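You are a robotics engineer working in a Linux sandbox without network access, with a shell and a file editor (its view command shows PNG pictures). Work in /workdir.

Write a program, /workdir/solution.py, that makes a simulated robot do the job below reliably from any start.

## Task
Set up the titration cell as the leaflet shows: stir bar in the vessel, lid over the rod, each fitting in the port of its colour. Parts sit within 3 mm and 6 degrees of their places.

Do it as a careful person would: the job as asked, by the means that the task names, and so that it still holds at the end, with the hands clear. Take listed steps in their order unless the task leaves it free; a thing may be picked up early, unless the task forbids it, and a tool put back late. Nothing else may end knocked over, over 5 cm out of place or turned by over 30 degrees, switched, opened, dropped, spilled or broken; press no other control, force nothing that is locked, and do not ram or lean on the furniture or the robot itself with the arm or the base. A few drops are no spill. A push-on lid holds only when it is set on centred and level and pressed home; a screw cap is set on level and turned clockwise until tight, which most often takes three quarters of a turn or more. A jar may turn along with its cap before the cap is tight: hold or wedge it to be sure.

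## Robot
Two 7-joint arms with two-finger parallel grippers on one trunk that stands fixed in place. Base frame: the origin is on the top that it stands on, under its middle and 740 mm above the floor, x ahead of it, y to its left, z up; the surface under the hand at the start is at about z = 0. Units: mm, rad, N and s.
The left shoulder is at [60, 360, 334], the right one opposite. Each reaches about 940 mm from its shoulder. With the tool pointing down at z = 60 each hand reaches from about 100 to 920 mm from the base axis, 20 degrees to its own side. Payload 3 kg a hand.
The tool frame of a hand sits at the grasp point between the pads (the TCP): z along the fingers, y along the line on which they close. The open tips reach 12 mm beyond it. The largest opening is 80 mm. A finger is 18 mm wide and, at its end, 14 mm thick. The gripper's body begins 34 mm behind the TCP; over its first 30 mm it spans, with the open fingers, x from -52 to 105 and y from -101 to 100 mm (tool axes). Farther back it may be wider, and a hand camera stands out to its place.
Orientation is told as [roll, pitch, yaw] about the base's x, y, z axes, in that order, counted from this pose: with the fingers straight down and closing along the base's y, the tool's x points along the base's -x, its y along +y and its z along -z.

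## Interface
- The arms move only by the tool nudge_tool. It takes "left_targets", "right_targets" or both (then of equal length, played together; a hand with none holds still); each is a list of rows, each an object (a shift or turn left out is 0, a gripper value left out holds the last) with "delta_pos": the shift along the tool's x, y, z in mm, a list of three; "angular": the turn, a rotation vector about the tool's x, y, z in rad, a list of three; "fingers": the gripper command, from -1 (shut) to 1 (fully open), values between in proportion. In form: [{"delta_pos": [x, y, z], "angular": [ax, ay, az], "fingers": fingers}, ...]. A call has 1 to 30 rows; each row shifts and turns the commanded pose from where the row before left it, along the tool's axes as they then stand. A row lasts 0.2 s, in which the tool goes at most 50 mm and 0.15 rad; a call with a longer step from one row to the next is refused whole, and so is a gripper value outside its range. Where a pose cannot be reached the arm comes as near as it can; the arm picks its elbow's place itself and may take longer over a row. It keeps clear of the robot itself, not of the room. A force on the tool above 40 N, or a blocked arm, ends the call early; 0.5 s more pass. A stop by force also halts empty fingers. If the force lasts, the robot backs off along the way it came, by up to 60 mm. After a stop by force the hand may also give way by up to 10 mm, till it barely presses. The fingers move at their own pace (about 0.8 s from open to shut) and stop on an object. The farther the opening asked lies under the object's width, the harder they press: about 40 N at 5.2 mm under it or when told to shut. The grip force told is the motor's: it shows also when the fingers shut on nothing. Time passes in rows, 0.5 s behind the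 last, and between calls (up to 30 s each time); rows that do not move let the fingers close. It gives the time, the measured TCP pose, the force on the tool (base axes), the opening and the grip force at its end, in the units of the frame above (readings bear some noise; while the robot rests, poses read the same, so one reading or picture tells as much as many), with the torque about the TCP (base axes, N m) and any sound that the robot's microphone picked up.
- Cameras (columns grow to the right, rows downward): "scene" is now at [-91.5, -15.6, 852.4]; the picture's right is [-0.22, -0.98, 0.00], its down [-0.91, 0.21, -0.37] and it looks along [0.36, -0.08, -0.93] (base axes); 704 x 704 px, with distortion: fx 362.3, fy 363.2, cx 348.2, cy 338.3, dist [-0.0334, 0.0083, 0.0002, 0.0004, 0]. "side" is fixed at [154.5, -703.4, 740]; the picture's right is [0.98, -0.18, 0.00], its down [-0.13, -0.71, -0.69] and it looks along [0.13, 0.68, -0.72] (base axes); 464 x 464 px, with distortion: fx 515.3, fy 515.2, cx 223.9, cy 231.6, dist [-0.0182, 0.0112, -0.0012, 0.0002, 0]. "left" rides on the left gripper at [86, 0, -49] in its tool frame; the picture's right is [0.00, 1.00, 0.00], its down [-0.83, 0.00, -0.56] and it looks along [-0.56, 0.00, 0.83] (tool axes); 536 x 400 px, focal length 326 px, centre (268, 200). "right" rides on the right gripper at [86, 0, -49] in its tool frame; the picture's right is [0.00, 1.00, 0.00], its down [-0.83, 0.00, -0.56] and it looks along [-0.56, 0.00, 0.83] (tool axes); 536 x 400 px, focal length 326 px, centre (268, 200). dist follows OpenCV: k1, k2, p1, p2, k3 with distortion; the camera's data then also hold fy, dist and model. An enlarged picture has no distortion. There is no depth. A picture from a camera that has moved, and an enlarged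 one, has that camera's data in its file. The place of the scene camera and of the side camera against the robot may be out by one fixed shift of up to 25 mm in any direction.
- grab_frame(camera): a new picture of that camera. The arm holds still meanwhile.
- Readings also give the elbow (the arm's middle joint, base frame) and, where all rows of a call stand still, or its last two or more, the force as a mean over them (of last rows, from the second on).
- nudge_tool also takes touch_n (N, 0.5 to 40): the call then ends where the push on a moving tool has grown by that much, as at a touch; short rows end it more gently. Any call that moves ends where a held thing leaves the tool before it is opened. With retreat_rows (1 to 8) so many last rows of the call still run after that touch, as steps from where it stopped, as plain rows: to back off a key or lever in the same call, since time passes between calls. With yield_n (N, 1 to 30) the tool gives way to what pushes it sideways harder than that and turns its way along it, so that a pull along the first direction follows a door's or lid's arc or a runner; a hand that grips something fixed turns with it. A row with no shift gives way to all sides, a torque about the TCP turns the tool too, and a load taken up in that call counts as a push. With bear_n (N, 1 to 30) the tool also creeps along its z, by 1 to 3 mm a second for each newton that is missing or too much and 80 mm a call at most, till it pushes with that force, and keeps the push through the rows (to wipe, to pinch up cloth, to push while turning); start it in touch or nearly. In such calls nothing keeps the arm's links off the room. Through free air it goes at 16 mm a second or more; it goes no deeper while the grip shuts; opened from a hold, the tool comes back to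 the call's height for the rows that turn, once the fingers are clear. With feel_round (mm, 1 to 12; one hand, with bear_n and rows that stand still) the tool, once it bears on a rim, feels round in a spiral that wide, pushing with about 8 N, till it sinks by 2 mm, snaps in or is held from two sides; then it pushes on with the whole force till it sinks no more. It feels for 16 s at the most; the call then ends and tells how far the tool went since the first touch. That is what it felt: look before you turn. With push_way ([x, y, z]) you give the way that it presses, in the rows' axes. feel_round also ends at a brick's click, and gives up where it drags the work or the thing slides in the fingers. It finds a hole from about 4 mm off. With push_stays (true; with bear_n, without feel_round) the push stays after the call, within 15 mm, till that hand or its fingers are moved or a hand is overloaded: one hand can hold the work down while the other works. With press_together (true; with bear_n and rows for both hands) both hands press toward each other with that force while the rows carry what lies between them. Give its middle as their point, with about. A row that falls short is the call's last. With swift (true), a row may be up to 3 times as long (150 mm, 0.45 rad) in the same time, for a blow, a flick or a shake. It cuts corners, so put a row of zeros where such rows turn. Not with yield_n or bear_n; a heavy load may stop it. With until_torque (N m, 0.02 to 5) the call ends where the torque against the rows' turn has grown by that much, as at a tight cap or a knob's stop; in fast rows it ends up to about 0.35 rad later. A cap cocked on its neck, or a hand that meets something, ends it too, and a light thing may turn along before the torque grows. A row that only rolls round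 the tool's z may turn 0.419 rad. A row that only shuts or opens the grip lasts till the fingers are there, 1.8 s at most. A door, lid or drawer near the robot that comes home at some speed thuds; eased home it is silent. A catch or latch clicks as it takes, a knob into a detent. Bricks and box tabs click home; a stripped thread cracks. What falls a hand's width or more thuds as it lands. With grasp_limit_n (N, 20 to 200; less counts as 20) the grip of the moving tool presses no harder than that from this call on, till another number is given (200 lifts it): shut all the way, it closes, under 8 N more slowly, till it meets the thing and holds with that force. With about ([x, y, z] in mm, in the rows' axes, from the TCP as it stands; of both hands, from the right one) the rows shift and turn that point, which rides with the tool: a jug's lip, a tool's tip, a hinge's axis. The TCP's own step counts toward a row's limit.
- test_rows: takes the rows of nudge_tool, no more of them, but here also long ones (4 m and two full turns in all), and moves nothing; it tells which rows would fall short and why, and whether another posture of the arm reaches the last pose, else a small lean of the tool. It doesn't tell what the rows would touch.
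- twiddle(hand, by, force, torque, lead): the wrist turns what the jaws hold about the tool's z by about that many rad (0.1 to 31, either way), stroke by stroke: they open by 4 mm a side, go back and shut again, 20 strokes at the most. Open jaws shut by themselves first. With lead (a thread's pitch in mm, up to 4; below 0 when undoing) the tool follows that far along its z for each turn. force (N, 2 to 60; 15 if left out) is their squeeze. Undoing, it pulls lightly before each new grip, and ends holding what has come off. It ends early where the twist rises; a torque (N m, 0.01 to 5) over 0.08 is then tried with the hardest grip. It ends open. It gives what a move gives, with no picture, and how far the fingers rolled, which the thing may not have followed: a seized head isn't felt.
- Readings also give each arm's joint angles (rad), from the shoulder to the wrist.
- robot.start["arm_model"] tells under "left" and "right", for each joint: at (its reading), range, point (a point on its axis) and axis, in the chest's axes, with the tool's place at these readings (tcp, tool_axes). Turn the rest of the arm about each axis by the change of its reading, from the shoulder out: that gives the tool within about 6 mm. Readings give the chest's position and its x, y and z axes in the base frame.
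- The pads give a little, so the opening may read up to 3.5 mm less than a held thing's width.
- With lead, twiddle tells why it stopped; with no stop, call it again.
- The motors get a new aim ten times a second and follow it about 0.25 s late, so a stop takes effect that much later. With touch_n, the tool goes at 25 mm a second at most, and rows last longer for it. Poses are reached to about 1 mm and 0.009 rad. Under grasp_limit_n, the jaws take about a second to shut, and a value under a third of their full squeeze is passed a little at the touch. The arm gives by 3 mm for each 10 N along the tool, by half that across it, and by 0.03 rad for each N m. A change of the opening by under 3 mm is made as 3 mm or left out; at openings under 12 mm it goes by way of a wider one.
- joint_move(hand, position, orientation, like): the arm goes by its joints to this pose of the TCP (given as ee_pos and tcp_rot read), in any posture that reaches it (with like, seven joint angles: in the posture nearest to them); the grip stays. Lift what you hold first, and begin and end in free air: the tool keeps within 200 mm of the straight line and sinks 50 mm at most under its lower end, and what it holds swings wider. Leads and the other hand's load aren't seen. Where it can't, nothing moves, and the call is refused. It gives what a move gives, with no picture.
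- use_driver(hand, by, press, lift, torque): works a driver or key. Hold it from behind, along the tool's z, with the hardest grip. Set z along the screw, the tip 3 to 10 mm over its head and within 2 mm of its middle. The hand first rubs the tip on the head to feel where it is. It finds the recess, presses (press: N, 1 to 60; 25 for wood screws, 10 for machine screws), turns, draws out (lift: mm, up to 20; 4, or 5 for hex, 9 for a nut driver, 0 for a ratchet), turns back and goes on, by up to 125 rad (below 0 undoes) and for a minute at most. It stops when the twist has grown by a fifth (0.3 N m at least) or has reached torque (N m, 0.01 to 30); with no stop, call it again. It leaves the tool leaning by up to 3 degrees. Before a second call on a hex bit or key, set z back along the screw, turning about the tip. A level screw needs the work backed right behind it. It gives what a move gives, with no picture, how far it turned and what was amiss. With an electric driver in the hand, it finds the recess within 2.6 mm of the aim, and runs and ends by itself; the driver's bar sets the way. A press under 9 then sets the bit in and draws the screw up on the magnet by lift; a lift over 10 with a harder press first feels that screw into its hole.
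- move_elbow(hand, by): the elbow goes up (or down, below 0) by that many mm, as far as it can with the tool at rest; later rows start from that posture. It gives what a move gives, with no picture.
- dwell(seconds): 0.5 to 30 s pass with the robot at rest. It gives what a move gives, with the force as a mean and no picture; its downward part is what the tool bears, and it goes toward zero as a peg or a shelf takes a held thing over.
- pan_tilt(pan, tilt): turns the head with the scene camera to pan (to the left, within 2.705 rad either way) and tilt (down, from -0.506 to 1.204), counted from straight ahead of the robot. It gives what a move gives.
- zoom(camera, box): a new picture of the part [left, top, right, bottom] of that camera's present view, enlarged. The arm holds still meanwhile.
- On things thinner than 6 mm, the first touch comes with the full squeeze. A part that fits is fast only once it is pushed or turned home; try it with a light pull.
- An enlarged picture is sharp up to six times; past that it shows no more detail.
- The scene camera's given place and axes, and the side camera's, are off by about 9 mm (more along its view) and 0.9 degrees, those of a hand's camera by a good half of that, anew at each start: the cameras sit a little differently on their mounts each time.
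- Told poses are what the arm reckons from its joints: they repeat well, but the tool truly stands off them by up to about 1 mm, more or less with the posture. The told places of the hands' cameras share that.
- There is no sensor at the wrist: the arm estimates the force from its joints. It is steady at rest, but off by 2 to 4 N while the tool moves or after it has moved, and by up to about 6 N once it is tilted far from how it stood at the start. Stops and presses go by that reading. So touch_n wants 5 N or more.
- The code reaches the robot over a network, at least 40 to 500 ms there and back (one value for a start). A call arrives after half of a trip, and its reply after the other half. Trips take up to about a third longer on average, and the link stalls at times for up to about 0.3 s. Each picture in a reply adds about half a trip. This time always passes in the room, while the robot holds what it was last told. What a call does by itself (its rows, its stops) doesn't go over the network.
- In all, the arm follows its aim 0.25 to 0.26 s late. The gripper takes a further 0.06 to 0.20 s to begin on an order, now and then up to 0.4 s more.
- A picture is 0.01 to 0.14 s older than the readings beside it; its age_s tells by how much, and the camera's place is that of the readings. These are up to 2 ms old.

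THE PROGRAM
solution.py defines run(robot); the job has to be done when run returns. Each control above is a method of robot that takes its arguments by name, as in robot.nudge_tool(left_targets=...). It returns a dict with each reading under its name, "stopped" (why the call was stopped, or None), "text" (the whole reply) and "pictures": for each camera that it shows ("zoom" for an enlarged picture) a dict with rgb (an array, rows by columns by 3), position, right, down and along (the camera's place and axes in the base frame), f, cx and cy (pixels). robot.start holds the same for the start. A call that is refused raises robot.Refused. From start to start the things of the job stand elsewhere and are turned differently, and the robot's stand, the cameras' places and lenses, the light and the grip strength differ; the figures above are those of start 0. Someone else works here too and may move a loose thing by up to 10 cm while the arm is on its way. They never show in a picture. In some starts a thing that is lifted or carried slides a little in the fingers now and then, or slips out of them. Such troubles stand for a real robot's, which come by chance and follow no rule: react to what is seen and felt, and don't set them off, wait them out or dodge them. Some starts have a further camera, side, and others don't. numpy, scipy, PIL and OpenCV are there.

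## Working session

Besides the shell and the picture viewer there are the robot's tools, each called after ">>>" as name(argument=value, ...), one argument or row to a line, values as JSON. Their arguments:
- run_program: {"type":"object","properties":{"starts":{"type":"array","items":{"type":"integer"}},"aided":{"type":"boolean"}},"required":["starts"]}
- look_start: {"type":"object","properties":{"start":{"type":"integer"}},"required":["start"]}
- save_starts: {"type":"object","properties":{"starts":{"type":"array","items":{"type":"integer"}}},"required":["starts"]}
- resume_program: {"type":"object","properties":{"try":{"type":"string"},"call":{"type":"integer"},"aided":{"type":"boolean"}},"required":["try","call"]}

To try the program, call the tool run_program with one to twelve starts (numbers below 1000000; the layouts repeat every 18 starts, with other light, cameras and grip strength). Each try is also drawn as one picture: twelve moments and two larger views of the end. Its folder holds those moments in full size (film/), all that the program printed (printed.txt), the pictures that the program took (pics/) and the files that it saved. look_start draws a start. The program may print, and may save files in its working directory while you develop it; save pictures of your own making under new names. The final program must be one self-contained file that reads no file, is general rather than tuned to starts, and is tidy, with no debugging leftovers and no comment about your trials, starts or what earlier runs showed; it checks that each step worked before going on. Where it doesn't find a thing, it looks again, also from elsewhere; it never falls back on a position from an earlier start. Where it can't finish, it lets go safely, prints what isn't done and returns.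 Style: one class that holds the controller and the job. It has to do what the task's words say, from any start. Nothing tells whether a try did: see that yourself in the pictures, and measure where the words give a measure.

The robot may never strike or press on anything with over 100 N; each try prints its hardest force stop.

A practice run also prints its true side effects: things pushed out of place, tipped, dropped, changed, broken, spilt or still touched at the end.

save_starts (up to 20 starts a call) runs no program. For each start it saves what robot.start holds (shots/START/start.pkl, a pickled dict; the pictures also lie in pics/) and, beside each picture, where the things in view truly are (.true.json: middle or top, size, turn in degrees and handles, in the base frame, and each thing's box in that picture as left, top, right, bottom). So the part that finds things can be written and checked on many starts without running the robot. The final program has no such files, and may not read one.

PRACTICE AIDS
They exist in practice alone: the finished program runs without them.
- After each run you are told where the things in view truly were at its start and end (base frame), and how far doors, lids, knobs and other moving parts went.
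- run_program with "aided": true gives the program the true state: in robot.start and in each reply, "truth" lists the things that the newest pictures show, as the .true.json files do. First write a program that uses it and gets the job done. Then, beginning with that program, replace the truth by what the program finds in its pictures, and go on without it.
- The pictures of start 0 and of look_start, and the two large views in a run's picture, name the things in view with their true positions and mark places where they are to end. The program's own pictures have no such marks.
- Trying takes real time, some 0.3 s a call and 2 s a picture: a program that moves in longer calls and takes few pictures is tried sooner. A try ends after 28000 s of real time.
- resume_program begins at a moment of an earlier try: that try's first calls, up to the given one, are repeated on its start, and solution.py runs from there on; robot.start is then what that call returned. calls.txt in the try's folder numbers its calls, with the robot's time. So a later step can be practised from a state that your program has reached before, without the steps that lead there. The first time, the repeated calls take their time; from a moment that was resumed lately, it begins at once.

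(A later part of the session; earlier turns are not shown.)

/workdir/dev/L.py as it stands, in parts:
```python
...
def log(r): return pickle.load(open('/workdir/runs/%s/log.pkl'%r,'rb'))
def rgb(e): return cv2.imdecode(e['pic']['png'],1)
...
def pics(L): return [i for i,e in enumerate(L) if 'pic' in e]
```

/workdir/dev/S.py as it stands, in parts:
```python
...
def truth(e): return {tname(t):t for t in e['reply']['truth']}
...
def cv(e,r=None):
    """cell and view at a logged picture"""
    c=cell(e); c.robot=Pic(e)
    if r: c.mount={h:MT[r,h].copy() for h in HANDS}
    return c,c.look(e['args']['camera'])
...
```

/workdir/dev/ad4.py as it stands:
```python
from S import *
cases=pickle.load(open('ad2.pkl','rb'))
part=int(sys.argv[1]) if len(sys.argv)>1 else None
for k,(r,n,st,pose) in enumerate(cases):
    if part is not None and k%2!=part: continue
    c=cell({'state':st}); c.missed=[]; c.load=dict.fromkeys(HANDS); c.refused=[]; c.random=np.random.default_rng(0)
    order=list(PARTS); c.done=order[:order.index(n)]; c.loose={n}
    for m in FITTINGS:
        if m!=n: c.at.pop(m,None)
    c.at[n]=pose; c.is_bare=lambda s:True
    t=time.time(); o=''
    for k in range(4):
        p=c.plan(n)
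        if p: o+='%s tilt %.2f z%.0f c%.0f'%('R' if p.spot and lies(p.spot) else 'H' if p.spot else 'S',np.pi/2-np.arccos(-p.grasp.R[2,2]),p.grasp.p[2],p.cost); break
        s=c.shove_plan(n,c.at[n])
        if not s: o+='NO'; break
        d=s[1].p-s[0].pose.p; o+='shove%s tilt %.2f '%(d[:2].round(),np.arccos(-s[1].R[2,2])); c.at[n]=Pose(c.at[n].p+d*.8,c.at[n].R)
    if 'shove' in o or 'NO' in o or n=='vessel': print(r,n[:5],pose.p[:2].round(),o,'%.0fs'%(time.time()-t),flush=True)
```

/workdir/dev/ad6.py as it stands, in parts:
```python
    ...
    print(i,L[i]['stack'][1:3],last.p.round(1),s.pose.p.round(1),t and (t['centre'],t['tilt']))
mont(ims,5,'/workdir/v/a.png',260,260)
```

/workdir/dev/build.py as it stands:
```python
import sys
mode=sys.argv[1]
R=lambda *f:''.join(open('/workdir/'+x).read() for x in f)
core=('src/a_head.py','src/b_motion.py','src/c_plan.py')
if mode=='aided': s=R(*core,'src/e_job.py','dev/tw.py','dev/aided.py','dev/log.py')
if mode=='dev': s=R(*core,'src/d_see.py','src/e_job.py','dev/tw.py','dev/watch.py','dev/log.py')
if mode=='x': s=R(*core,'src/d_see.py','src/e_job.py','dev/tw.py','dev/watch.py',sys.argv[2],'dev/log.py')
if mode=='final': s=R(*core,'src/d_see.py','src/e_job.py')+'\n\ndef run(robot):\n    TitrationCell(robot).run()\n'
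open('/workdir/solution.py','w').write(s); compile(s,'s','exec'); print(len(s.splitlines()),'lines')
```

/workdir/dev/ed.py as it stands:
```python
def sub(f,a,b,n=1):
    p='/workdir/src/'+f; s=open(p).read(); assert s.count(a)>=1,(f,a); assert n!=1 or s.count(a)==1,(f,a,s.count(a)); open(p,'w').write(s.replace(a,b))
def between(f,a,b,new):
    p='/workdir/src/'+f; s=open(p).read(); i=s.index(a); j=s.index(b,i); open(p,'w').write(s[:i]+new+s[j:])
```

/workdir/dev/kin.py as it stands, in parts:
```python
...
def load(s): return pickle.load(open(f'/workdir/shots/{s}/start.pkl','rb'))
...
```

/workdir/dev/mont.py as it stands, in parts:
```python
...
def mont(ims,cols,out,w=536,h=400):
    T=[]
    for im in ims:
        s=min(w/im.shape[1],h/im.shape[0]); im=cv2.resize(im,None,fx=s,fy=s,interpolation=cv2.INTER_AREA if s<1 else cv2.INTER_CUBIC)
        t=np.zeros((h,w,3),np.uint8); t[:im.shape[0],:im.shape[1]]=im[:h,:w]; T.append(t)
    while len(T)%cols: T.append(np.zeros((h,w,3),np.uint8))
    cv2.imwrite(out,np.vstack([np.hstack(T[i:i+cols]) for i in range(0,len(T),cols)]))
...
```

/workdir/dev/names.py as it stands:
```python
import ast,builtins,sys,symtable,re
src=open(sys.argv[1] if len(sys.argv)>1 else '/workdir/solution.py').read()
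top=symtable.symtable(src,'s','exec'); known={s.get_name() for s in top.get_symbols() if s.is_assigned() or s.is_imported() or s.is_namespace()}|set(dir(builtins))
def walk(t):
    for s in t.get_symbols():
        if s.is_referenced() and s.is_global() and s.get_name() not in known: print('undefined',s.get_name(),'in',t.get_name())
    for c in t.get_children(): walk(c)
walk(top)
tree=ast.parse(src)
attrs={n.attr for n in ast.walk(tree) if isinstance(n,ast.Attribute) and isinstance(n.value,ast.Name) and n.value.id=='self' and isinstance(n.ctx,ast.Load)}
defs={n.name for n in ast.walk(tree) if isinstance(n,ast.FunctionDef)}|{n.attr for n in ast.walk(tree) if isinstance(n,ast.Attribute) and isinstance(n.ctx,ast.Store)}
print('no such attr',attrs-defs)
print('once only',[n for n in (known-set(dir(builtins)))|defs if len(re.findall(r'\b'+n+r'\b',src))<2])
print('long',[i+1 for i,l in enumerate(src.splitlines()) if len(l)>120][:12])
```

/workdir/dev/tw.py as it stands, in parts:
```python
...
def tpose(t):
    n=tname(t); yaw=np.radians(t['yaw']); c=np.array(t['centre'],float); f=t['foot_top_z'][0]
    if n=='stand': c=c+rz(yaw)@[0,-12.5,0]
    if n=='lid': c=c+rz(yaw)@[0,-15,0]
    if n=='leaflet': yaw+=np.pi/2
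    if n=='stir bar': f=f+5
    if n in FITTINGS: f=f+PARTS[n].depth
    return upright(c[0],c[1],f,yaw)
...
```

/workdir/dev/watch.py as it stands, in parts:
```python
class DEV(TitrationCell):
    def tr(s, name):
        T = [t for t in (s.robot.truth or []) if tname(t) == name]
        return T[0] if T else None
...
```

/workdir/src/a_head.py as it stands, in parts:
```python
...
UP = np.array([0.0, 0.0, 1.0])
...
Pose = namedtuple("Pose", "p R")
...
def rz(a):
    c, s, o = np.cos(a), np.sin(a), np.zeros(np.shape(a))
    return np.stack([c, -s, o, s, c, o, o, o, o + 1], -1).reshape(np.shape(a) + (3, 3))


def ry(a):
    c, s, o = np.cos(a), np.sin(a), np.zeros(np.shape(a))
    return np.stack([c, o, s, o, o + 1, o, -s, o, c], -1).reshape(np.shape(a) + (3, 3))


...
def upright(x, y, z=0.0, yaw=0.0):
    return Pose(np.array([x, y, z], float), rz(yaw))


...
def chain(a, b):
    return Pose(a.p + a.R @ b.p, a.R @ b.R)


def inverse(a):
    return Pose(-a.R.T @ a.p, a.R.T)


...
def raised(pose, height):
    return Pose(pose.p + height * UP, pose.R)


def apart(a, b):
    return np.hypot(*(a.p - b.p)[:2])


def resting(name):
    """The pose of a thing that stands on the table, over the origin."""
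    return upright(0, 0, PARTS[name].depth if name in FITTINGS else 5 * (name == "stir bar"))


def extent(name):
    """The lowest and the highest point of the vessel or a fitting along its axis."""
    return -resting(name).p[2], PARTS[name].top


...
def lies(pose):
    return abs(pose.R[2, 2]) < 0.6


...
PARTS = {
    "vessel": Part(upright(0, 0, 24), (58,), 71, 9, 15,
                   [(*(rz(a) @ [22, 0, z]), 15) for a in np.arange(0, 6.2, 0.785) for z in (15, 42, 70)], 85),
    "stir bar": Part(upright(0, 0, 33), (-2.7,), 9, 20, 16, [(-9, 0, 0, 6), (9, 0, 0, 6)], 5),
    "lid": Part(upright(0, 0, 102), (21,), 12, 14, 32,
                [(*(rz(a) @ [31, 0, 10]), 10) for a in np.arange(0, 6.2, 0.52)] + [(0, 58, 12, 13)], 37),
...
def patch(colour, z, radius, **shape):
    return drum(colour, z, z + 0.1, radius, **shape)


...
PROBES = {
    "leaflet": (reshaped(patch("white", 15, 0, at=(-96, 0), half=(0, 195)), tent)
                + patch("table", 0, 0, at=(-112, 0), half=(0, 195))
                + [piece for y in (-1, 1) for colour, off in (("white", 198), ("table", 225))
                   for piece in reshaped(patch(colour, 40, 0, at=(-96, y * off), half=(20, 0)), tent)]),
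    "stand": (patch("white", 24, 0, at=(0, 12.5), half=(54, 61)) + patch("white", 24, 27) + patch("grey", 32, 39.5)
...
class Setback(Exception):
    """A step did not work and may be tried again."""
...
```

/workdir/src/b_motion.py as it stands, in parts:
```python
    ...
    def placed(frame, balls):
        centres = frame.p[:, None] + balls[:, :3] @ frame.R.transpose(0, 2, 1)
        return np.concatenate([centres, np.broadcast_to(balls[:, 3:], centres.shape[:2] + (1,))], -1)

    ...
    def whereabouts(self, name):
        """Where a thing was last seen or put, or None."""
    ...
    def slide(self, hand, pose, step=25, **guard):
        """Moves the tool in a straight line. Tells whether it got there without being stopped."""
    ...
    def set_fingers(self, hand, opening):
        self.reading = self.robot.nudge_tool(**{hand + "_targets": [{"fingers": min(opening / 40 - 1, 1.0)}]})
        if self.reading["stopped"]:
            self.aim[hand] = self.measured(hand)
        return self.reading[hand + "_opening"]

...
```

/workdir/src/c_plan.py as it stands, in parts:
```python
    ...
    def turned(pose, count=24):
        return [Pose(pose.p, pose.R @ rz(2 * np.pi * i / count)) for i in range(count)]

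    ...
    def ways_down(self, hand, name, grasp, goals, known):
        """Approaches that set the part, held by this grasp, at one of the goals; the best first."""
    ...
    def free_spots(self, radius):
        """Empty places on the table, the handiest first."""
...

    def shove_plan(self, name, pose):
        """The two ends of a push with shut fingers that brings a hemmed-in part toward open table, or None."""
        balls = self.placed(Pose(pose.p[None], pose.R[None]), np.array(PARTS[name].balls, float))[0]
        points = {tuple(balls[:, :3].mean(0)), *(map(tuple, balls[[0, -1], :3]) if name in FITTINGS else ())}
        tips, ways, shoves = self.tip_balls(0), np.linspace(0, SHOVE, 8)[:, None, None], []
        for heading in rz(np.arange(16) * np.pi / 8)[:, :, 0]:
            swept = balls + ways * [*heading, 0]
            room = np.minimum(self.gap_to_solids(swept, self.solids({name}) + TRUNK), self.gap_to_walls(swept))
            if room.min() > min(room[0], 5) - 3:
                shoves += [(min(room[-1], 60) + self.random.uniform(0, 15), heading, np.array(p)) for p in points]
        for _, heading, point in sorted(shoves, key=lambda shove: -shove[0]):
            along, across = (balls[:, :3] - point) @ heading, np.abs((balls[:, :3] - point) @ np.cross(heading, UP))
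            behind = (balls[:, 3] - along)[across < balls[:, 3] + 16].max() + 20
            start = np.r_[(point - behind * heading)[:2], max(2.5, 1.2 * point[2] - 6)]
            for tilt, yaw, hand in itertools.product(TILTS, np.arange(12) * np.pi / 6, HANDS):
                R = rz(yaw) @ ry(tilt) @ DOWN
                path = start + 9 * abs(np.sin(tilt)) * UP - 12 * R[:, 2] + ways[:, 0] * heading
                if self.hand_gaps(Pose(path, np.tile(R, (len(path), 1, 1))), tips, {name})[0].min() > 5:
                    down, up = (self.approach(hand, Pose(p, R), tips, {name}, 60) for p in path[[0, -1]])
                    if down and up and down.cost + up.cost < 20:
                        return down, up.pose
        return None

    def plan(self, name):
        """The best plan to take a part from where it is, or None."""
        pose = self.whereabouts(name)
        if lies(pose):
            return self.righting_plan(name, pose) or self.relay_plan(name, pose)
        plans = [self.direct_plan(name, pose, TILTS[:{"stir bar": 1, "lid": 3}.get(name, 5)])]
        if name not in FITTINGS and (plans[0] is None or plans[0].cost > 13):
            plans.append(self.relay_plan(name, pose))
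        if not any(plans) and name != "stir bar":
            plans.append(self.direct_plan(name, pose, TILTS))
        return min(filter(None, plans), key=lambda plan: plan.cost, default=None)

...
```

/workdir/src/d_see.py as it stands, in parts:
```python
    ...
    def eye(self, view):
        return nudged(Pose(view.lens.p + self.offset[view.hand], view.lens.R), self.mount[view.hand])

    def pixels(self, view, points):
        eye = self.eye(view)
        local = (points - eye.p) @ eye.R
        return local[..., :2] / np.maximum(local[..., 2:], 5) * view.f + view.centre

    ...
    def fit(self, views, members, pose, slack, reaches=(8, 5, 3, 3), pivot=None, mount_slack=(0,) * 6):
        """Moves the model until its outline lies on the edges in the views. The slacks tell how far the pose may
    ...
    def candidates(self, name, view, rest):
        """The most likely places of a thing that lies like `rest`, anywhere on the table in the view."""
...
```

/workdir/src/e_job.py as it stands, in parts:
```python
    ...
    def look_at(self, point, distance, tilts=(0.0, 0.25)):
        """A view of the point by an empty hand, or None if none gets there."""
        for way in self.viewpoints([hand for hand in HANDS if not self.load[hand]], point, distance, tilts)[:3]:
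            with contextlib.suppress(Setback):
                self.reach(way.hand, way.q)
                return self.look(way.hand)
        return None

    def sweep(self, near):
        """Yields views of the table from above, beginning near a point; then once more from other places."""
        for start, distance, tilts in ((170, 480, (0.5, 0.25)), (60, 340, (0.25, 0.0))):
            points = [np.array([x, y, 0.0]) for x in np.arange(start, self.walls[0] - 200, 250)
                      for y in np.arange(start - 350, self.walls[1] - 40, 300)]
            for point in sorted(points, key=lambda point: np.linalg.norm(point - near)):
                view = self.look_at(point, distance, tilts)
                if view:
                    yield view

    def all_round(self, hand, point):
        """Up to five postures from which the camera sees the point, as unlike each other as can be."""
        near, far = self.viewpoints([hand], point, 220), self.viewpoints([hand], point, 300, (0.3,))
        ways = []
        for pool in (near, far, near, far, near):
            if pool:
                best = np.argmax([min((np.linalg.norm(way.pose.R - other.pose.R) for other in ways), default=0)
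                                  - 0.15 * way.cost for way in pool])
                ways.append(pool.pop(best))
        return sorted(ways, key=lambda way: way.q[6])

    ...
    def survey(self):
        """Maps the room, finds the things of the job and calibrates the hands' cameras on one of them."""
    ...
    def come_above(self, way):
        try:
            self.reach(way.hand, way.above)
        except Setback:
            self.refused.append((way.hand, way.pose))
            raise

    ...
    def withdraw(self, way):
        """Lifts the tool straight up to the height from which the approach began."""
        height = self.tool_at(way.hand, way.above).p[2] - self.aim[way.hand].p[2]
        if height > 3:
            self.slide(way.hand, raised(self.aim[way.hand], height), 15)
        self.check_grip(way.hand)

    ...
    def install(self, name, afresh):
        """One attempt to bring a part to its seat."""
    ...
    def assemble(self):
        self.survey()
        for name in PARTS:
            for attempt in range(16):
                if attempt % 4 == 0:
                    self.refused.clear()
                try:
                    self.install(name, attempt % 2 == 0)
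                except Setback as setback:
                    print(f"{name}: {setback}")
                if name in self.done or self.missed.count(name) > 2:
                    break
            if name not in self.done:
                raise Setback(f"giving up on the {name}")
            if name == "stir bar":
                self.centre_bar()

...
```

```bash
cd /workdir/dev && cat > ae5.py <<'EOF'
from ed import *
sub('c_plan.py','''        """The two ends of a push with shut fingers that brings a hemmed-in part toward open table, or None."""
        balls = self.placed(Pose(pose.p[None], pose.R[None]), np.array(PARTS[name].balls, float))[0]
''','''        """The two ends of a push with shut fingers that moves a part over the table toward the open, or None."""
        pose = self.whereabouts(name)
        balls = self.placed(Pose(pose.p[None], pose.R[None]), np.array(PARTS[name].balls, float))[0]
        if (balls[:, 2] - balls[:, 3]).min() > 4:
            return None
''')
sub('c_plan.py','def shove_plan(self, name, pose):','def shove_plan(self, name):')
sub('e_job.py','''        pose = self.whereabouts(name)
        shove = pose.p[2] < 60 and name not in self.done and self.shove_plan(name, pose)
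''','''        shove = self.shove_plan(name)
''')
EOF
python3 ae5.py; sed -i 's/c.shove_plan(n,c.at\[n\])/c.shove_plan(n)/' ad4.py
cat > fall3.py <<'EOF'
import sys
class DEV(DEV):
    """test rig: lets the vessel or a fitting go next to the holder, to practise getting it back"""
    def centre_bar(s): pass
    def fetch(s, name):
        hand = super().fetch(name)
        if hand and name in s.todo:
            s.todo.remove(name); rng = s.rig; grasp = inverse(s.load[hand].pose)
            for _ in range(200):
                side = rng.choice([-1, 1]); p = chain(s.at['holder'], upright(rng.uniform(-110, 110), side * rng.uniform(80, 110)))
                goal = Pose(p.p + 55 * UP, p.R @ rz(rng.choice([0, np.pi])) @ ry(rng.choice([-.8, .8])))
                ways = s.ways_down(hand, name, grasp, s.turned(goal, 12), {})
                if ways: break
            s.come_above(ways[0]); s.slide(hand, ways[0].pose, 15, touch_n=8)
            s.set_fingers(hand, 80); s.load[hand] = None
            s.withdraw(ways[0])
            raise Setback('LET GO')
        return hand
    def find_fallen(s, name, view):
        r = super().find_fallen(name, view)
        if r:
            t = s.tr(name); p = s.at[name]; mid = chain(p, upright(0, 0, np.mean(extent(name)))).p
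            print('found', name, mid.round(), t and ((mid - t['centre']).round(1), t['tilt']), 'call', len(s.robot.log))
        return r
    def plan(s, name):
        r = super().plan(name)
        if r and lies(s.whereabouts(name)): print('plan', 'R' if r.spot and lies(r.spot) else 'H' if r.spot else 'S', '%.2f' % (np.pi / 2 - np.arccos(-r.grasp.R[2, 2])), 'z%.0f c%.0f w%.0f' % (r.grasp.p[2], r.cost, r.opening))
        return r
    def shove_plan(s, name):
        r = super().shove_plan(name); print('shove', r and (r[0].pose.p.round(), r[1].p.round()), len(s.robot.log)); return r
    def assemble(s):
        s.rig = np.random.default_rng(int(abs(s.reading['left_ee_pos'][0]) * 10)); s.todo = ['vessel'] * int(abs(s.reading['right_ee_pos'][0] - SKIP) > .2)
        real = sys.stdout; sys.stdout = open('rig.txt', 'w'); name = 'vessel'
        try:
            s.survey()
            for attempt in range(12):
                if attempt % 4 == 0: s.refused.clear()
                try: s.install(name, attempt % 2 == 0)
                except Setback as e: print(f"{name}: {e}", len(s.robot.log))
                if name in s.done or s.missed.count(name) > 1: break
        finally:
            sys.stdout.close(); sys.stdout = real; print('attempts', attempt + 1, s.done)
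            s.done = list(PARTS) if s.done else s.done; s.park = lambda: None
SKIP = 0
EOF
cd ..; python3 dev/build.py x dev/fall3.py; python3 dev/names.py; cat runs/030_start1021/pics/000_right.json | head -c 300; sed -n 55,75p runs/030_start1021/calls.txt | tr '\n' ';'
```

```text
1758 lines
no such attr set()
once only ['__getattr__', 'room_of']
long [1635, 1645, 1646, 1657, 1662, 1687, 1704, 1707, 1709, 1728, 1742, 1744]
{"position": [372.5, -357.8, 401.4], "right": [0.0005, 1.0, -0.0022], "down": [0.8261, 0.0008, 0.5636], "along": [0.5636, -0.0022, -0.8261], "f": 325.9, "cx": 268.0, "cy": 200.0, "age_s": 0.02}55 121.9 s grab_frame;56 122.8 s nudge_tool;57 125.8 s nudge_tool;58 127.5 s nudge_tool;59 129.6 s nudge_tool;60 129.7 s grab_frame;61 132.5 s joint_move;62 135.3 s nudge_tool;63 136.6 s joint_move;64 136.7 s grab_frame;65 138.9 s joint_move;66 139.0 s grab_frame;67 142.2 s joint_move;68 142.3 s grab_frame;69 146.4 s joint_move;70 146.5 s grab_frame;71 150.8 s joint_move;72 152.3 s joint_move;73 155.4 s joint_move;74 158.5 s joint_move;75 158.6 s grab_frame;
```

>>> run_program(
  starts=[1021,160,161,162,163,164],
  aided=true,
)

```text
start 1021: the program ran to its end; ended at 303 s after 136 calls; force stops 0; side effects: none; picture: runs/031_start1021/film.png
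truly, at the start (base frame, mm): cell stand middle [416.0, -11.0, 70.0], turned 0.0 degrees; titration vessel middle [246.0, 65.0, 43.0], turned 122.0 degrees; long stir bar middle [344.0, 93.0, 5.0], turned -120.0 degrees; cell lid middle [388.0, 357.0, 19.0], turned -48.0 degrees; electrode sleeve middle [218.0, -100.0, 98.0], turned -97.0 degrees; glass electrode middle [200.0, -259.0, 79.0], turned -97.0 degrees; dosing tip middle [209.0, -179.0, 81.0], turned -97.0 degrees; temperature probe middle [204.0, -219.0, 83.0], turned -97.0 degrees; drying tube middle [195.0, -298.0, 117.0], turned -97.0 degrees; port stopper middle [214.0, -139.0, 107.0], turned -97.0 degrees; leaflet middle [603.0, 83.0, 133.0], turned -89.0 degrees; keeper disc middle [418.0, -475.0, 12.0], turned -90.0 degrees; slotted carrier middle [273.0, -475.0, 18.0], turned -90.0 degrees; leaflet middle [622.0, -640.0, 133.0], turned -90.0 degrees; fitting holder middle [207.0, -199.0, 49.0], turned -97.0 degrees
truly, at the end (base frame, mm): cell stand middle [416.0, -11.0, 70.0], turned 0.0 degrees; titration vessel middle [111.0, -231.0, 43.0], turned 148.0 degrees; long stir bar middle [344.0, 93.0, 5.0], turned -120.0 degrees; cell lid middle [388.0, 357.0, 19.0], turned -48.0 degrees; electrode sleeve middle [218.0, -100.0, 98.0], turned -97.0 degrees; glass electrode middle [200.0, -259.0, 79.0], turned -97.0 degrees; dosing tip middle [209.0, -179.0, 81.0], turned -97.0 degrees; temperature probe middle [204.0, -219.0, 83.0], turned -97.0 degrees; drying tube middle [195.0, -298.0, 117.0], turned -97.0 degrees; port stopper middle [214.0, -139.0, 107.0], turned -97.0 degrees; fitting holder middle [207.0, -199.0, 49.0], turned -97.0 degrees; slotted carrier middle [273.0, -475.0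, 18.0], turned -90.0 degrees; keeper disc middle [418.0, -475.0, 12.0], turned -90.0 degrees
attempts 3 []
The vessel is not in place.
The stir bar is not in place.
The lid is not in place.
The sleeve is not in place.
The stopper is not in place.
The temperature probe is not in place.
The dosing tip is not in place.
The drying tube is not in place.
The electrode is not in place.
t 302.8 calls 136 pics 47 cpu 122

start 160: the program ran to its end; ended at 259 s after 102 calls; force stops 0; side effects: none; picture: runs/031_start160/film.png
truly, at the start (base frame, mm): cell stand middle [268.0, 165.0, 70.0], turned -173.0 degrees; titration vessel middle [121.0, -131.0, 43.0], turned -135.0 degrees; long stir bar middle [90.0, 192.0, 5.0], turned 55.0 degrees; cell lid middle [248.0, 411.0, 19.0], turned -93.0 degrees; electrode sleeve middle [235.0, -38.0, 98.0], turned -71.0 degrees; glass electrode middle [288.0, -189.0, 79.0], turned -71.0 degrees; dosing tip middle [261.0, -114.0, 81.0], turned -71.0 degrees; temperature probe middle [274.0, -151.0, 83.0], turned -71.0 degrees; drying tube middle [301.0, -227.0, 117.0], turned -71.0 degrees; port stopper middle [248.0, -76.0, 107.0], turned -71.0 degrees; leaflet middle [518.0, -104.0, 133.0], turned -96.0 degrees; fitting holder middle [268.0, -133.0, 49.0], turned -71.0 degrees
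truly, at the end (base frame, mm): cell stand middle [268.0, 165.0, 70.0], turned -173.0 degrees; titration vessel middle [373.0, -180.0, 43.0], turned 106.0 degrees; long stir bar middle [90.0, 192.0, 5.0], turned 55.0 degrees; cell lid middle [248.0, 411.0, 19.0], turned -93.0 degrees; electrode sleeve middle [235.0, -38.0, 98.0], turned -71.0 degrees; glass electrode middle [287.0, -189.0, 79.0], turned -71.0 degrees; dosing tip middle [261.0, -114.0, 81.0], turned -71.0 degrees; temperature probe middle [274.0, -151.0, 83.0], turned -71.0 degrees; drying tube middle [301.0, -227.0, 117.0], turned -71.0 degrees; port stopper middle [248.0, -76.0, 107.0], turned -71.0 degrees; fitting holder middle [268.0, -133.0, 49.0], turned -71.0 degrees; leaflet middle [518.0, -104.0, 133.0], turned -96.0 degrees; keeper disc middle [368.0, -475.0, 12.0], turned -90.0 degrees; slotted carrier middle [223.0, -475.0, 18.0], turned -90.0 degrees
attempts 12 []
The vessel is not in place.
The stir bar is not in place.
The lid is not in place.
The sleeve is not in place.
The stopper is not in place.
The temperature probe is not in place.
The dosing tip is not in place.
The drying tube is not in place.
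The electrode is not in place.
t 219.2 calls 102 pics 38 cpu 119

start 161: the program ran to its end; ended at 301 s after 147 calls; force stops 0; side effects: none; picture: runs/031_start161/film.png
truly, at the start (base frame, mm): cell stand middle [190.0, 75.0, 70.0], turned 61.0 degrees; titration vessel middle [107.0, 225.0, 43.0], turned 105.0 degrees; long stir bar middle [213.0, 266.0, 5.0], turned 70.0 degrees; cell lid middle [374.0, 142.0, 19.0], turned 154.0 degrees; electrode sleeve middle [346.0, -23.0, 98.0], turned -68.0 degrees; glass electrode middle [405.0, -172.0, 79.0], turned -68.0 degrees; dosing tip middle [375.0, -97.0, 81.0], turned -68.0 degrees; temperature probe middle [390.0, -135.0, 83.0], turned -68.0 degrees; drying tube middle [419.0, -209.0, 117.0], turned -68.0 degrees; port stopper middle [361.0, -60.0, 107.0], turned -68.0 degrees; leaflet middle [596.0, 51.0, 133.0], turned -88.0 degrees; leaflet middle [622.0, -590.0, 133.0], turned -90.0 degrees; keeper disc middle [418.0, -425.0, 12.0], turned -90.0 degrees; fitting holder middle [383.0, -116.0, 49.0], turned -68.0 degrees
truly, at the end (base frame, mm): cell stand middle [190.0, 75.0, 70.0], turned 61.0 degrees; titration vessel middle [201.0, 69.0, 67.0], turned -75.0 degrees; long stir bar middle [213.0, 266.0, 5.0], turned 70.0 degrees; cell lid middle [374.0, 142.0, 19.0], turned 154.0 degrees; electrode sleeve middle [346.0, -23.0, 98.0], turned -68.0 degrees; glass electrode middle [405.0, -172.0, 79.0], turned -68.0 degrees; dosing tip middle [375.0, -97.0, 81.0], turned -68.0 degrees; temperature probe middle [390.0, -135.0, 83.0], turned -68.0 degrees; drying tube middle [419.0, -209.0, 117.0], turned -68.0 degrees; port stopper middle [361.0, -60.0, 107.0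], turned -68.0 degrees; fitting holder middle [383.0, -116.0, 49.0], turned -68.0 degrees; leaflet middle [596.0, 51.0, 133.0], turned -88.0 degrees
attempts 4 ['vessel']
The cell is set up.
t 300.8 calls 147 pics 43 cpu 94

start 162: the program ran to its end; ended at 225 s after 103 calls; force stops 0; side effects: none; picture: runs/031_start162/film.png
truly, at the start (base frame, mm): cell stand middle [249.0, -35.0, 70.0], turned -105.0 degrees; titration vessel middle [397.0, 10.0, 43.0], turned 157.0 degrees; long stir bar middle [457.0, 176.0, 5.0], turned -99.0 degrees; cell lid middle [146.0, 184.0, 19.0], turned -161.0 degrees; electrode sleeve middle [214.0, -216.0, 98.0], turned -69.0 degrees; glass electrode middle [270.0, -366.0, 79.0], turned -69.0 degrees; dosing tip middle [242.0, -291.0, 81.0], turned -69.0 degrees; temperature probe middle [256.0, -328.0, 83.0], turned -69.0 degrees; drying tube middle [285.0, -403.0, 117.0], turned -69.0 degrees; port stopper middle [228.0, -253.0, 107.0], turned -69.0 degrees; leaflet middle [580.0, -74.0, 133.0], turned -87.0 degrees; fitting holder middle [249.0, -310.0, 49.0], turned -69.0 degrees; slotted carrier middle [273.0, -525.0, 18.0], turned -90.0 degrees; keeper disc middle [418.0, -525.0, 12.0], turned -90.0 degrees; basket foot middle [278.0, -690.0, 74.0], turned -90.0 degrees
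truly, at the end (base frame, mm): cell stand middle [249.0, -35.0, 70.0], turned -105.0 degrees; titration vessel middle [236.0, -31.0, 67.0], turned 137.0 degrees; long stir bar middle [457.0, 176.0, 5.0], turned -99.0 degrees; cell lid middle [146.0, 184.0, 19.0], turned -161.0 degrees; electrode sleeve middle [214.0, -216.0, 98.0], turned -69.0 degrees; glass electrode middle [270.0, -366.0, 79.0], turned -69.0 degrees; dosing tip middle [242.0, -291.0, 81.0], turned -69.0 degrees; temperature probe middle [256.0, -328.0, 83.0], turned -69.0 degrees; drying tube middle [285.0, -403.0, 117.0], turned -69.0 degrees; port stopper middle [228.0, -253.0, 107.0], turned -69.0 degrees; fitting holder middle [249.0, -310.0, 49.0], turned -69.0 degrees; leaflet middle [580.0, -74.0, 133.0], turned -87.0 degrees
attempts 3 ['vessel']
The cell is set up.
t 225.4 calls 103 pics 33 cpu 75

start 163: the program ran to its end; ended at 284 s after 150 calls; force stops 0; side effects: none; picture: runs/031_start163/film.png
truly, at the start (base frame, mm): cell stand middle [402.0, 312.0, 70.0], turned -121.0 degrees; titration vessel middle [202.0, 300.0, 43.0], turned 165.0 degrees; long stir bar middle [508.0, 553.0, 5.0], turned 59.0 degrees; cell lid middle [281.0, 498.0, 19.0], turned 119.0 degrees; electrode sleeve middle [198.0, 148.0, 98.0], turned -104.0 degrees; glass electrode middle [159.0, -8.0, 79.0], turned -104.0 degrees; dosing tip middle [178.0, 70.0, 81.0], turned -104.0 degrees; temperature probe middle [168.0, 31.0, 83.0], turned -104.0 degrees; drying tube middle [149.0, -46.0, 117.0], turned -104.0 degrees; port stopper middle [188.0, 109.0, 107.0], turned -104.0 degrees; leaflet middle [613.0, 223.0, 133.0], turned -88.0 degrees
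truly, at the end (base frame, mm): cell stand middle [402.0, 312.0, 70.0], turned -121.0 degrees; titration vessel middle [392.0, 318.0, 67.0], turned 22.0 degrees; long stir bar middle [508.0, 553.0, 5.0], turned 59.0 degrees; cell lid middle [281.0, 498.0, 19.0], turned 119.0 degrees; electrode sleeve middle [198.0, 148.0, 98.0], turned -104.0 degrees; glass electrode middle [159.0, -8.0, 79.0], turned -104.0 degrees; dosing tip middle [178.0, 70.0, 81.0], turned -104.0 degrees; temperature probe middle [168.0, 31.0, 83.0], turned -104.0 degrees; drying tube middle [149.0, -46.0, 117.0], turned -104.0 degrees; port stopper middle [188.0, 109.0, 107.0], turned -104.0 degrees; leaflet middle [613.0, 223.0, 133.0], turned -88.0 degrees; fitting holder middle [173.0, 51.0, 49.0], turned -104.0 degrees
attempts 5 ['vessel']
The cell is set up.
t 283.7 calls 150 pics 37 cpu 87

start 164: the program ran to its end; ended at 224 s after 101 calls; force stops 0; side effects: none; picture: runs/031_start164/film.png
truly, at the start (base frame, mm): cell stand middle [336.0, 75.0, 70.0], turned -73.0 degrees; titration vessel middle [371.0, -79.0, 43.0], turned 58.0 degrees; long stir bar middle [394.0, 236.0, 5.0], turned 91.0 degrees; cell lid middle [172.0, 237.0, 19.0], turned 21.0 degrees; electrode sleeve middle [246.0, -74.0, 98.0], turned -110.0 degrees; glass electrode middle [191.0, -224.0, 79.0], turned -110.0 degrees; dosing tip middle [218.0, -149.0, 81.0], turned -110.0 degrees; temperature probe middle [205.0, -186.0, 83.0], turned -110.0 degrees; drying tube middle [178.0, -262.0, 117.0], turned -110.0 degrees; port stopper middle [232.0, -111.0, 107.0], turned -110.0 degrees; leaflet middle [599.0, -128.0, 133.0], turned -91.0 degrees; keeper disc middle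 [418.0, -525.0, 12.0], turned -90.0 degrees; fitting holder middle [212.0, -168.0, 49.0], turned -110.0 degrees; slotted carrier middle [273.0, -525.0, 18.0], turned -90.0 degrees
truly, at the end (base frame, mm): cell stand middle [336.0, 75.0, 70.0], turned -73.0 degrees; titration vessel middle [324.0, 72.0, 67.0], turned 122.0 degrees; long stir bar middle [394.0, 236.0, 5.0], turned 91.0 degrees; cell lid middle [172.0, 237.0, 19.0], turned 21.0 degrees; electrode sleeve middle [246.0, -74.0, 98.0], turned -110.0 degrees; glass electrode middle [191.0, -224.0, 79.0], turned -110.0 degrees; dosing tip middle [218.0, -149.0, 81.0], turned -110.0 degrees; temperature probe middle [205.0, -186.0, 83.0], turned -110.0 degrees; drying tube middle [178.0, -262.0, 117.0], turned -110.0 degrees; port stopper middle [232.0, -111.0, 107.0], turned -110.0 degrees; fitting holder middle [212.0, -168.0, 49.0], turned -110.0 degrees; leaflet middle [599.0, -128.0, 133.0], turned -91.0 degrees
attempts 3 ['vessel']
The cell is set up.
t 223.9 calls 101 pics 30 cpu 75
```

```bash
cd /workdir && for d in runs/031_*; do echo == $d; grep -v '^bar\|^calib' $d/rig.txt | sed 's/array//g' | cut -c1-110 | awk '!/is not where it was/' | head -24; done
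```

```text
== runs/031_start1021
vessel: LET GO 63
search vessel call 66
vessel: the vessel is nowhere to be seen 98
search vessel call 104
vessel: the vessel is nowhere to be seen 136
== runs/031_start160
vessel: LET GO 78
search vessel call 82
shove None 91
search vessel call 91
vessel: no arm could take the vessel 93
shove None 93
search vessel call 93
vessel: no arm could take the vessel 94
shove None 94
search vessel call 94
vessel: no arm could take the vessel 95
shove None 95
search vessel call 95
vessel: no arm could take the vessel 96
shove None 96
search vessel call 96
vessel: no arm could take the vessel 97
shove None 97
search vessel call 97
vessel: no arm could take the vessel 98
shove None 98
search vessel call 98
vessel: no arm could take the vessel 99
shove None 99
== runs/031_start161
vessel: LET GO 69
search vessel call 73
found vessel [254. -46.  36.] (([-0.9,  0.2,  0.1]), 90) call 97
plan H 0.30 z70 c13 w80
== runs/031_start162
vessel: LET GO 65
search vessel call 70
== runs/031_start163
vessel: the fingers cannot come down beside the vessel 83
vessel: the fingers cannot come down beside the vessel 92
vessel: LET GO 110
search vessel call 115
== runs/031_start164
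vessel: LET GO 71
```

```bash
cd /workdir/dev && export OMP_NUM_THREADS=1 && cat > ad8.py <<'EOF'
from S import *
ims=[]
for r in ('031_start1021','031_start160'):
    L=log(r); I=[i for i in pics(L) if i>(64 if '1021' in r else 80) and 'vessel' in truth(L[i])]
    print(r,[(i,truth(L[i])['vessel']['tilt']) for i in I][:12])
    for i in I[:3]:
        im=rgb(L[i])[...,::-1].copy(); cv2.putText(im,str(i),(5,18),0,.5,(0,255,255),1); ims.append(im)
mont(ims,3,'/workdir/v/a.png',480,358)
EOF
python3 ad8.py
```

```text
031_start1021 [(65, 0), (67, 0), (69, 0), (71, 0), (73, 0), (75, 0), (78, 0), (81, 0), (84, 0), (87, 0), (92, 0), (97, 0)]
031_start160 [(81, 0), (83, 0), (85, 0), (87, 0), (90, 0), (92, 0), (93, 0), (94, 0), (95, 0), (96, 0), (97, 0), (98, 0)]
```

View /workdir/v/a.png

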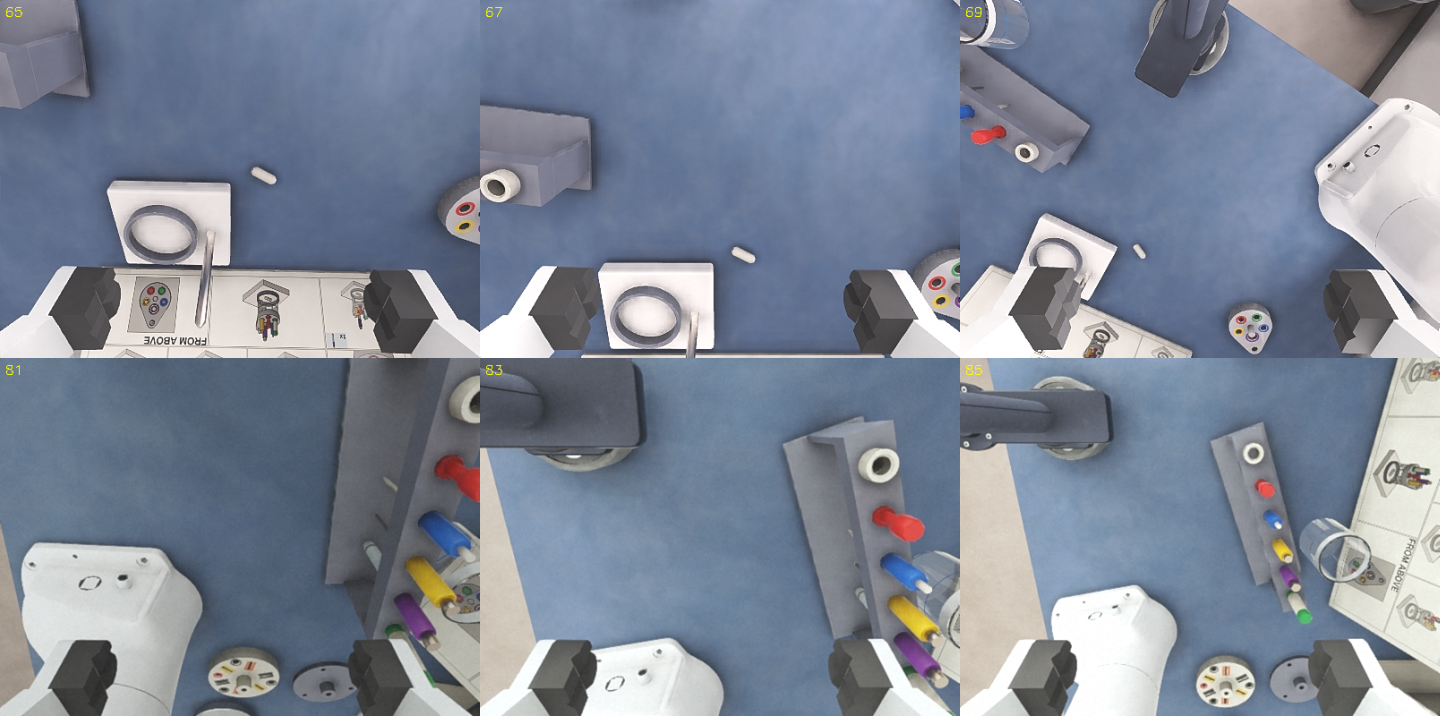

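```bash
cd /workdir/dev && export OMP_NUM_THREADS=1 && cat > ad8.py <<'EOF'
from S import *
ims=[]
L=log('031_start1021'); I=[i for i in pics(L) if 68<i<99]
for i in I:
    c,v=cv(L[i]); im=rgb(L[i])[...,::-1].copy(); p=upright(111,-231)
    u=c.pixels(v,raised(p,85).p); s=c.fit([v],{'vessel':upright(0,0)},p,(3,3,1,.01,.01,.1),(6,3,3)).support
    cand=c.candidates('vessel',v,resting('vessel')); near=[round(float(m.support),2) for m in cand if apart(m.pose,p)<15]
    cv2.circle(im,tuple(np.int32(u)),4,(0,0,255),-1); cv2.putText(im,'%d %.2f %s'%(i,s,near),(5,28),0,.9,(0,255,255),2); ims.append(im)
mont(ims,4,'/workdir/v/a.png',360,268)
EOF
python3 ad8.py
```

```text
(no output)
```

View /workdir/v/a.png

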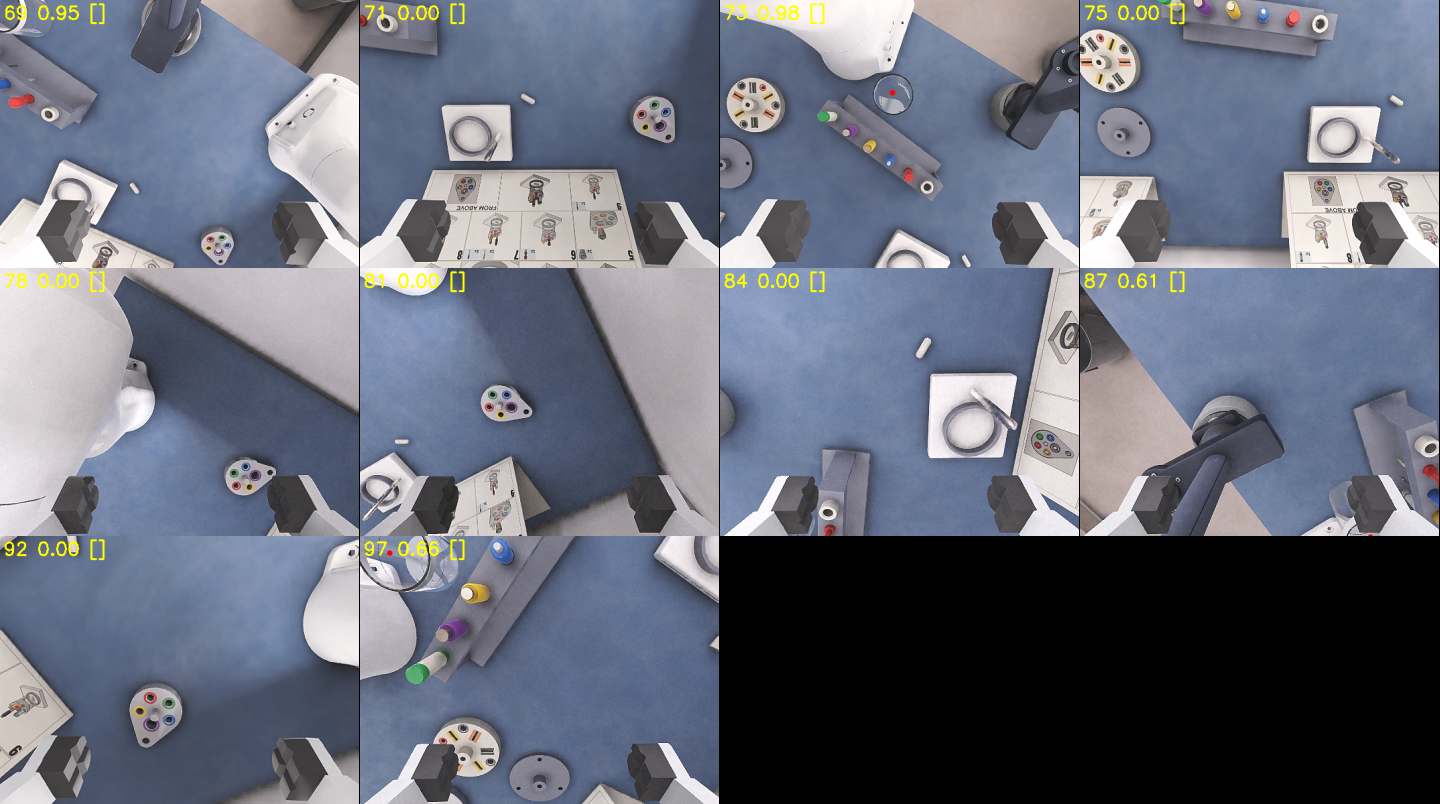

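```bash
cd /workdir/dev && export OMP_NUM_THREADS=1 && cat > ad9.py <<'EOF'
from S import *
import itertools
# how well upright vessels are found, by how far off the camera's plumb line they stand
out=[]
for r,I in [('031_start1021',range(68,99))]+[('025_start%d'%k,range(6,52)) for k in (128,129,130,131,132,133,134,135)]:
    try: L=log(r)
    except Exception as e: continue
    for i in [i for i in pics(L) if i in I]:
        T=truth(L[i]).get('vessel')
        if not T or L[i]['call']!='grab_frame': continue
        c,v=cv(L[i]); p=tpose(T); u=c.pixels(v,raised(p,80).p)
        if not(40<u[0]<496 and 40<u[1]<270): continue
        e=c.eye(v).p-raised(p,80).p; ang=np.degrees(np.arctan2(np.hypot(*e[:2]),e[2]))
        if ang>22: continue
        c.at.pop('vessel',None); res=[]
        for probe in (PROBES['vessel'], patch('dark',85,34.8)+patch('table',85,42)+patch('table',85,28), patch('grey',82,35.5)+patch('table',82,43)+patch('table',82,28)):
            old=PROBES['vessel']; PROBES['vessel']=probe
            cand=c.candidates('vessel',v,resting('vessel')); PROBES['vessel']=old
            k=[j for j,m in enumerate(cand) if apart(m.pose,p)<15]
            res.append('%s %.2f/%.2f'%(k[:1],cand[k[0]].support if k else 0,cand[-1].support))
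        out.append((round(ang),r[-4:],i,*res))
for o in sorted(out): print(*o)
EOF
python3 ad9.py
```

```text
2 t134 7 [0] 0.54/0.52 [] 0.00/0.47 [0] 0.70/0.64
6 1021 73 [] 0.00/0.54 [0] 0.56/0.48 [1] 0.66/0.65
8 t128 16 [0] 0.61/0.52 [0] 0.65/0.48 [0] 0.78/0.65
8 t130 17 [] 0.00/0.51 [] 0.00/0.42 [] 0.00/0.64
9 t131 11 [0] 0.58/0.51 [0] 0.50/0.43 [0] 0.72/0.63
13 t134 24 [0] 0.62/0.52 [0] 0.79/0.49 [0] 0.77/0.62
15 t129 14 [0] 0.62/0.51 [0] 0.61/0.45 [0] 0.79/0.65
18 t133 6 [0] 0.67/0.52 [0] 0.53/0.50 [0] 0.69/0.62
20 t133 21 [0] 0.75/0.54 [0] 0.67/0.51 [0] 0.76/0.66
```

```bash
cd /workdir/dev && cat > ae6.py <<'EOF'
from ed import *
between('e_job.py','    def sweep(self','    def all_round','''    def sweep(self, near):
        """Yields views of the table from above, beginning near a point; then three times more from other places."""
        corners = [(170, -180), (60, -290), *self.random.uniform((50, -560), (300, -260), (2, 2))]
        for (back, right), (distance, tilts) in zip(corners, ((480, (0.5, 0.25)), (340, (0.25, 0.0))) * 2):
            points = [np.array([x, y, 0.0]) for x in np.arange(back, self.walls[0] - 200, 250)
                      for y in np.arange(right, self.walls[1] - 40, 300)]
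            for point in sorted(points, key=lambda point: np.linalg.norm(point - near)):
                view = self.look_at(point, distance, tilts)
                if view:
                    yield view

''')
sub('e_job.py','self.missed.count(name) > 2','self.missed.count(name) > 1')
EOF
python3 ae6.py; cd ..; python3 dev/build.py final; python3 dev/names.py; grep -n "class Setback" -A3 solution.py; grep -n "def take_stock" -B12 -A26 solution.py
```

```text
1638 lines
no such attr set()
once only ['__init__']
long []
271:class Setback(Exception):
272-    """A step did not work and may be tried again."""
273-
274-
1209-        self.loose.add(name)
1210-        return True
1211-
1212-    def search(self, name):
1213-        """Looks for a thing where it was last, then all over the table."""
1214-        last = self.whereabouts(name)
1215-        near = last.p if last else np.array([250.0, 100, 0])
1216-        views = itertools.chain([self.look_at(near, 330)], self.sweep(near))
1217-        if not any(view and (self.sight(name, view) or self.find_fallen(name, view)) for view in views):
1218-            self.missed.append(name)
1219-            raise Setback(f"the {name} is nowhere to be seen")
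1220-
1221:    def take_stock(self, names):
1222-        for name in names:
1223-            for pose in self.matches(name, self.overviews)[:1]:
1224-                self.note(name, pose)
1225-
1226-    def survey(self):
1227-        """Maps the room, finds the things of the job and calibrates the hands' cameras on one of them."""
1228-        self.park()
1229-        room = [self.look(hand) for hand in HANDS]
1230-        self.map_room(room)
1231-        self.overviews = list(itertools.islice(self.sweep(np.array([200.0, 0, 0])), 8))
1232-        self.take_stock(THINGS)
1233-        for name in THINGS:
1234-            if name not in self.at:
1235-                self.search(name)
1236-        anchor = next((name for name in ("stand", "holder", "lid") * 2 if self.calibrate(name)), None)
1237-        if not anchor:
1238-            raise Setback("the cameras cannot be calibrated")
1239-        self.map_room(room)
1240-        self.take_stock(name for name in THINGS if name != anchor)
1241-
1242-    def calibrate(self, name):
1243-        """Finds how the cameras sit on their mounts and how the arms differ, from views all round a thing."""
1244-        ways = {hand: self.all_round(hand, raised(self.at[name], SHAPES[name][0].top - 12).p) for hand in HANDS}
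1245-        if min(map(len, ways.values())) < 4:
1246-            return False
1247-        places = []
```

```bash
cd /workdir/dev && cat > fall4.py <<'EOF'
import sys
class DEV(DEV):
    """test rig: lays the vessel and two fittings on the table and pretends once that no grasp is possible"""
    def centre_bar(s): pass
    def fetch(s, name):
        hand = super().fetch(name)
        if hand and name in s.todo:
            s.todo.remove(name); rng = s.rig; grasp = inverse(s.load[hand].pose)
            spots = s.free_spots(70)[:4]
            goals = [g for p in spots for k in range(8) for g in s.turned(Pose(p.p + (75 if name == 'vessel' else PARTS[name].depth + 25) * UP, rz(k * .78) @ ry(.95 if name == 'vessel' else .5)), 4)]
            way = s.ways_down(hand, name, grasp, goals, {})[0]
            s.come_above(way); s.slide(hand, way.pose, 15, touch_n=8)
            s.set_fingers(hand, 80); s.load[hand] = None
            s.withdraw(way)
            raise Setback('LET GO')
        return hand
    def plan(s, name):
        if name in s.block and name not in s.todo:
            s.block.remove(name); return None
        r = super().plan(name)
        if r and lies(s.whereabouts(name)): print('plan', 'R' if r.spot and lies(r.spot) else 'H' if r.spot else 'S', '%.2f' % (np.pi / 2 - np.arccos(-r.grasp.R[2, 2])), 'z%.0f c%.0f w%.0f' % (r.grasp.p[2], r.cost, r.opening))
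        return r
    def shove(s, name):
        a = s.whereabouts(name); super().shove(name); b = s.whereabouts(name)
        print('shoved', name, 'lies' * int(lies(a)), a.p.round(), '>', b.p.round(), 'lies' * int(lies(b)), 'refused', len(s.refused), len(s.robot.log))
    def assemble(s):
        s.rig = np.random.default_rng(0); s.todo = ['vessel', 'stopper', 'temperature probe']; s.block = s.todo + ['lid', 'stir bar']
        real = sys.stdout; sys.stdout = open('rig.txt', 'w'); res = []
        try:
            s.survey()
            for name in list(PARTS)[:6]:
                for attempt in range(12):
                    if attempt % 4 == 0: s.refused.clear()
                    try: s.install(name, attempt % 2 == 0)
                    except Setback as e: print(f"{name}: {e}", len(s.robot.log))
                    if name in s.done or s.missed.count(name) > 0: break
                res.append('%s:%s' % (name[:4], attempt + 1 if name in s.done else 'FAIL'))
                if name not in s.done: break
        finally:
            sys.stdout.close(); sys.stdout = real; print(*res); s.done = list(PARTS); s.park = lambda: None
EOF
cd ..; python3 dev/build.py x dev/fall4.py; python3 dev/names.py
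```

```text
1755 lines
no such attr set()
once only ['room_of', '__getattr__']
long [1636, 1646, 1647, 1658, 1663, 1688, 1699, 1703, 1705, 1725, 1739, 1741]
```

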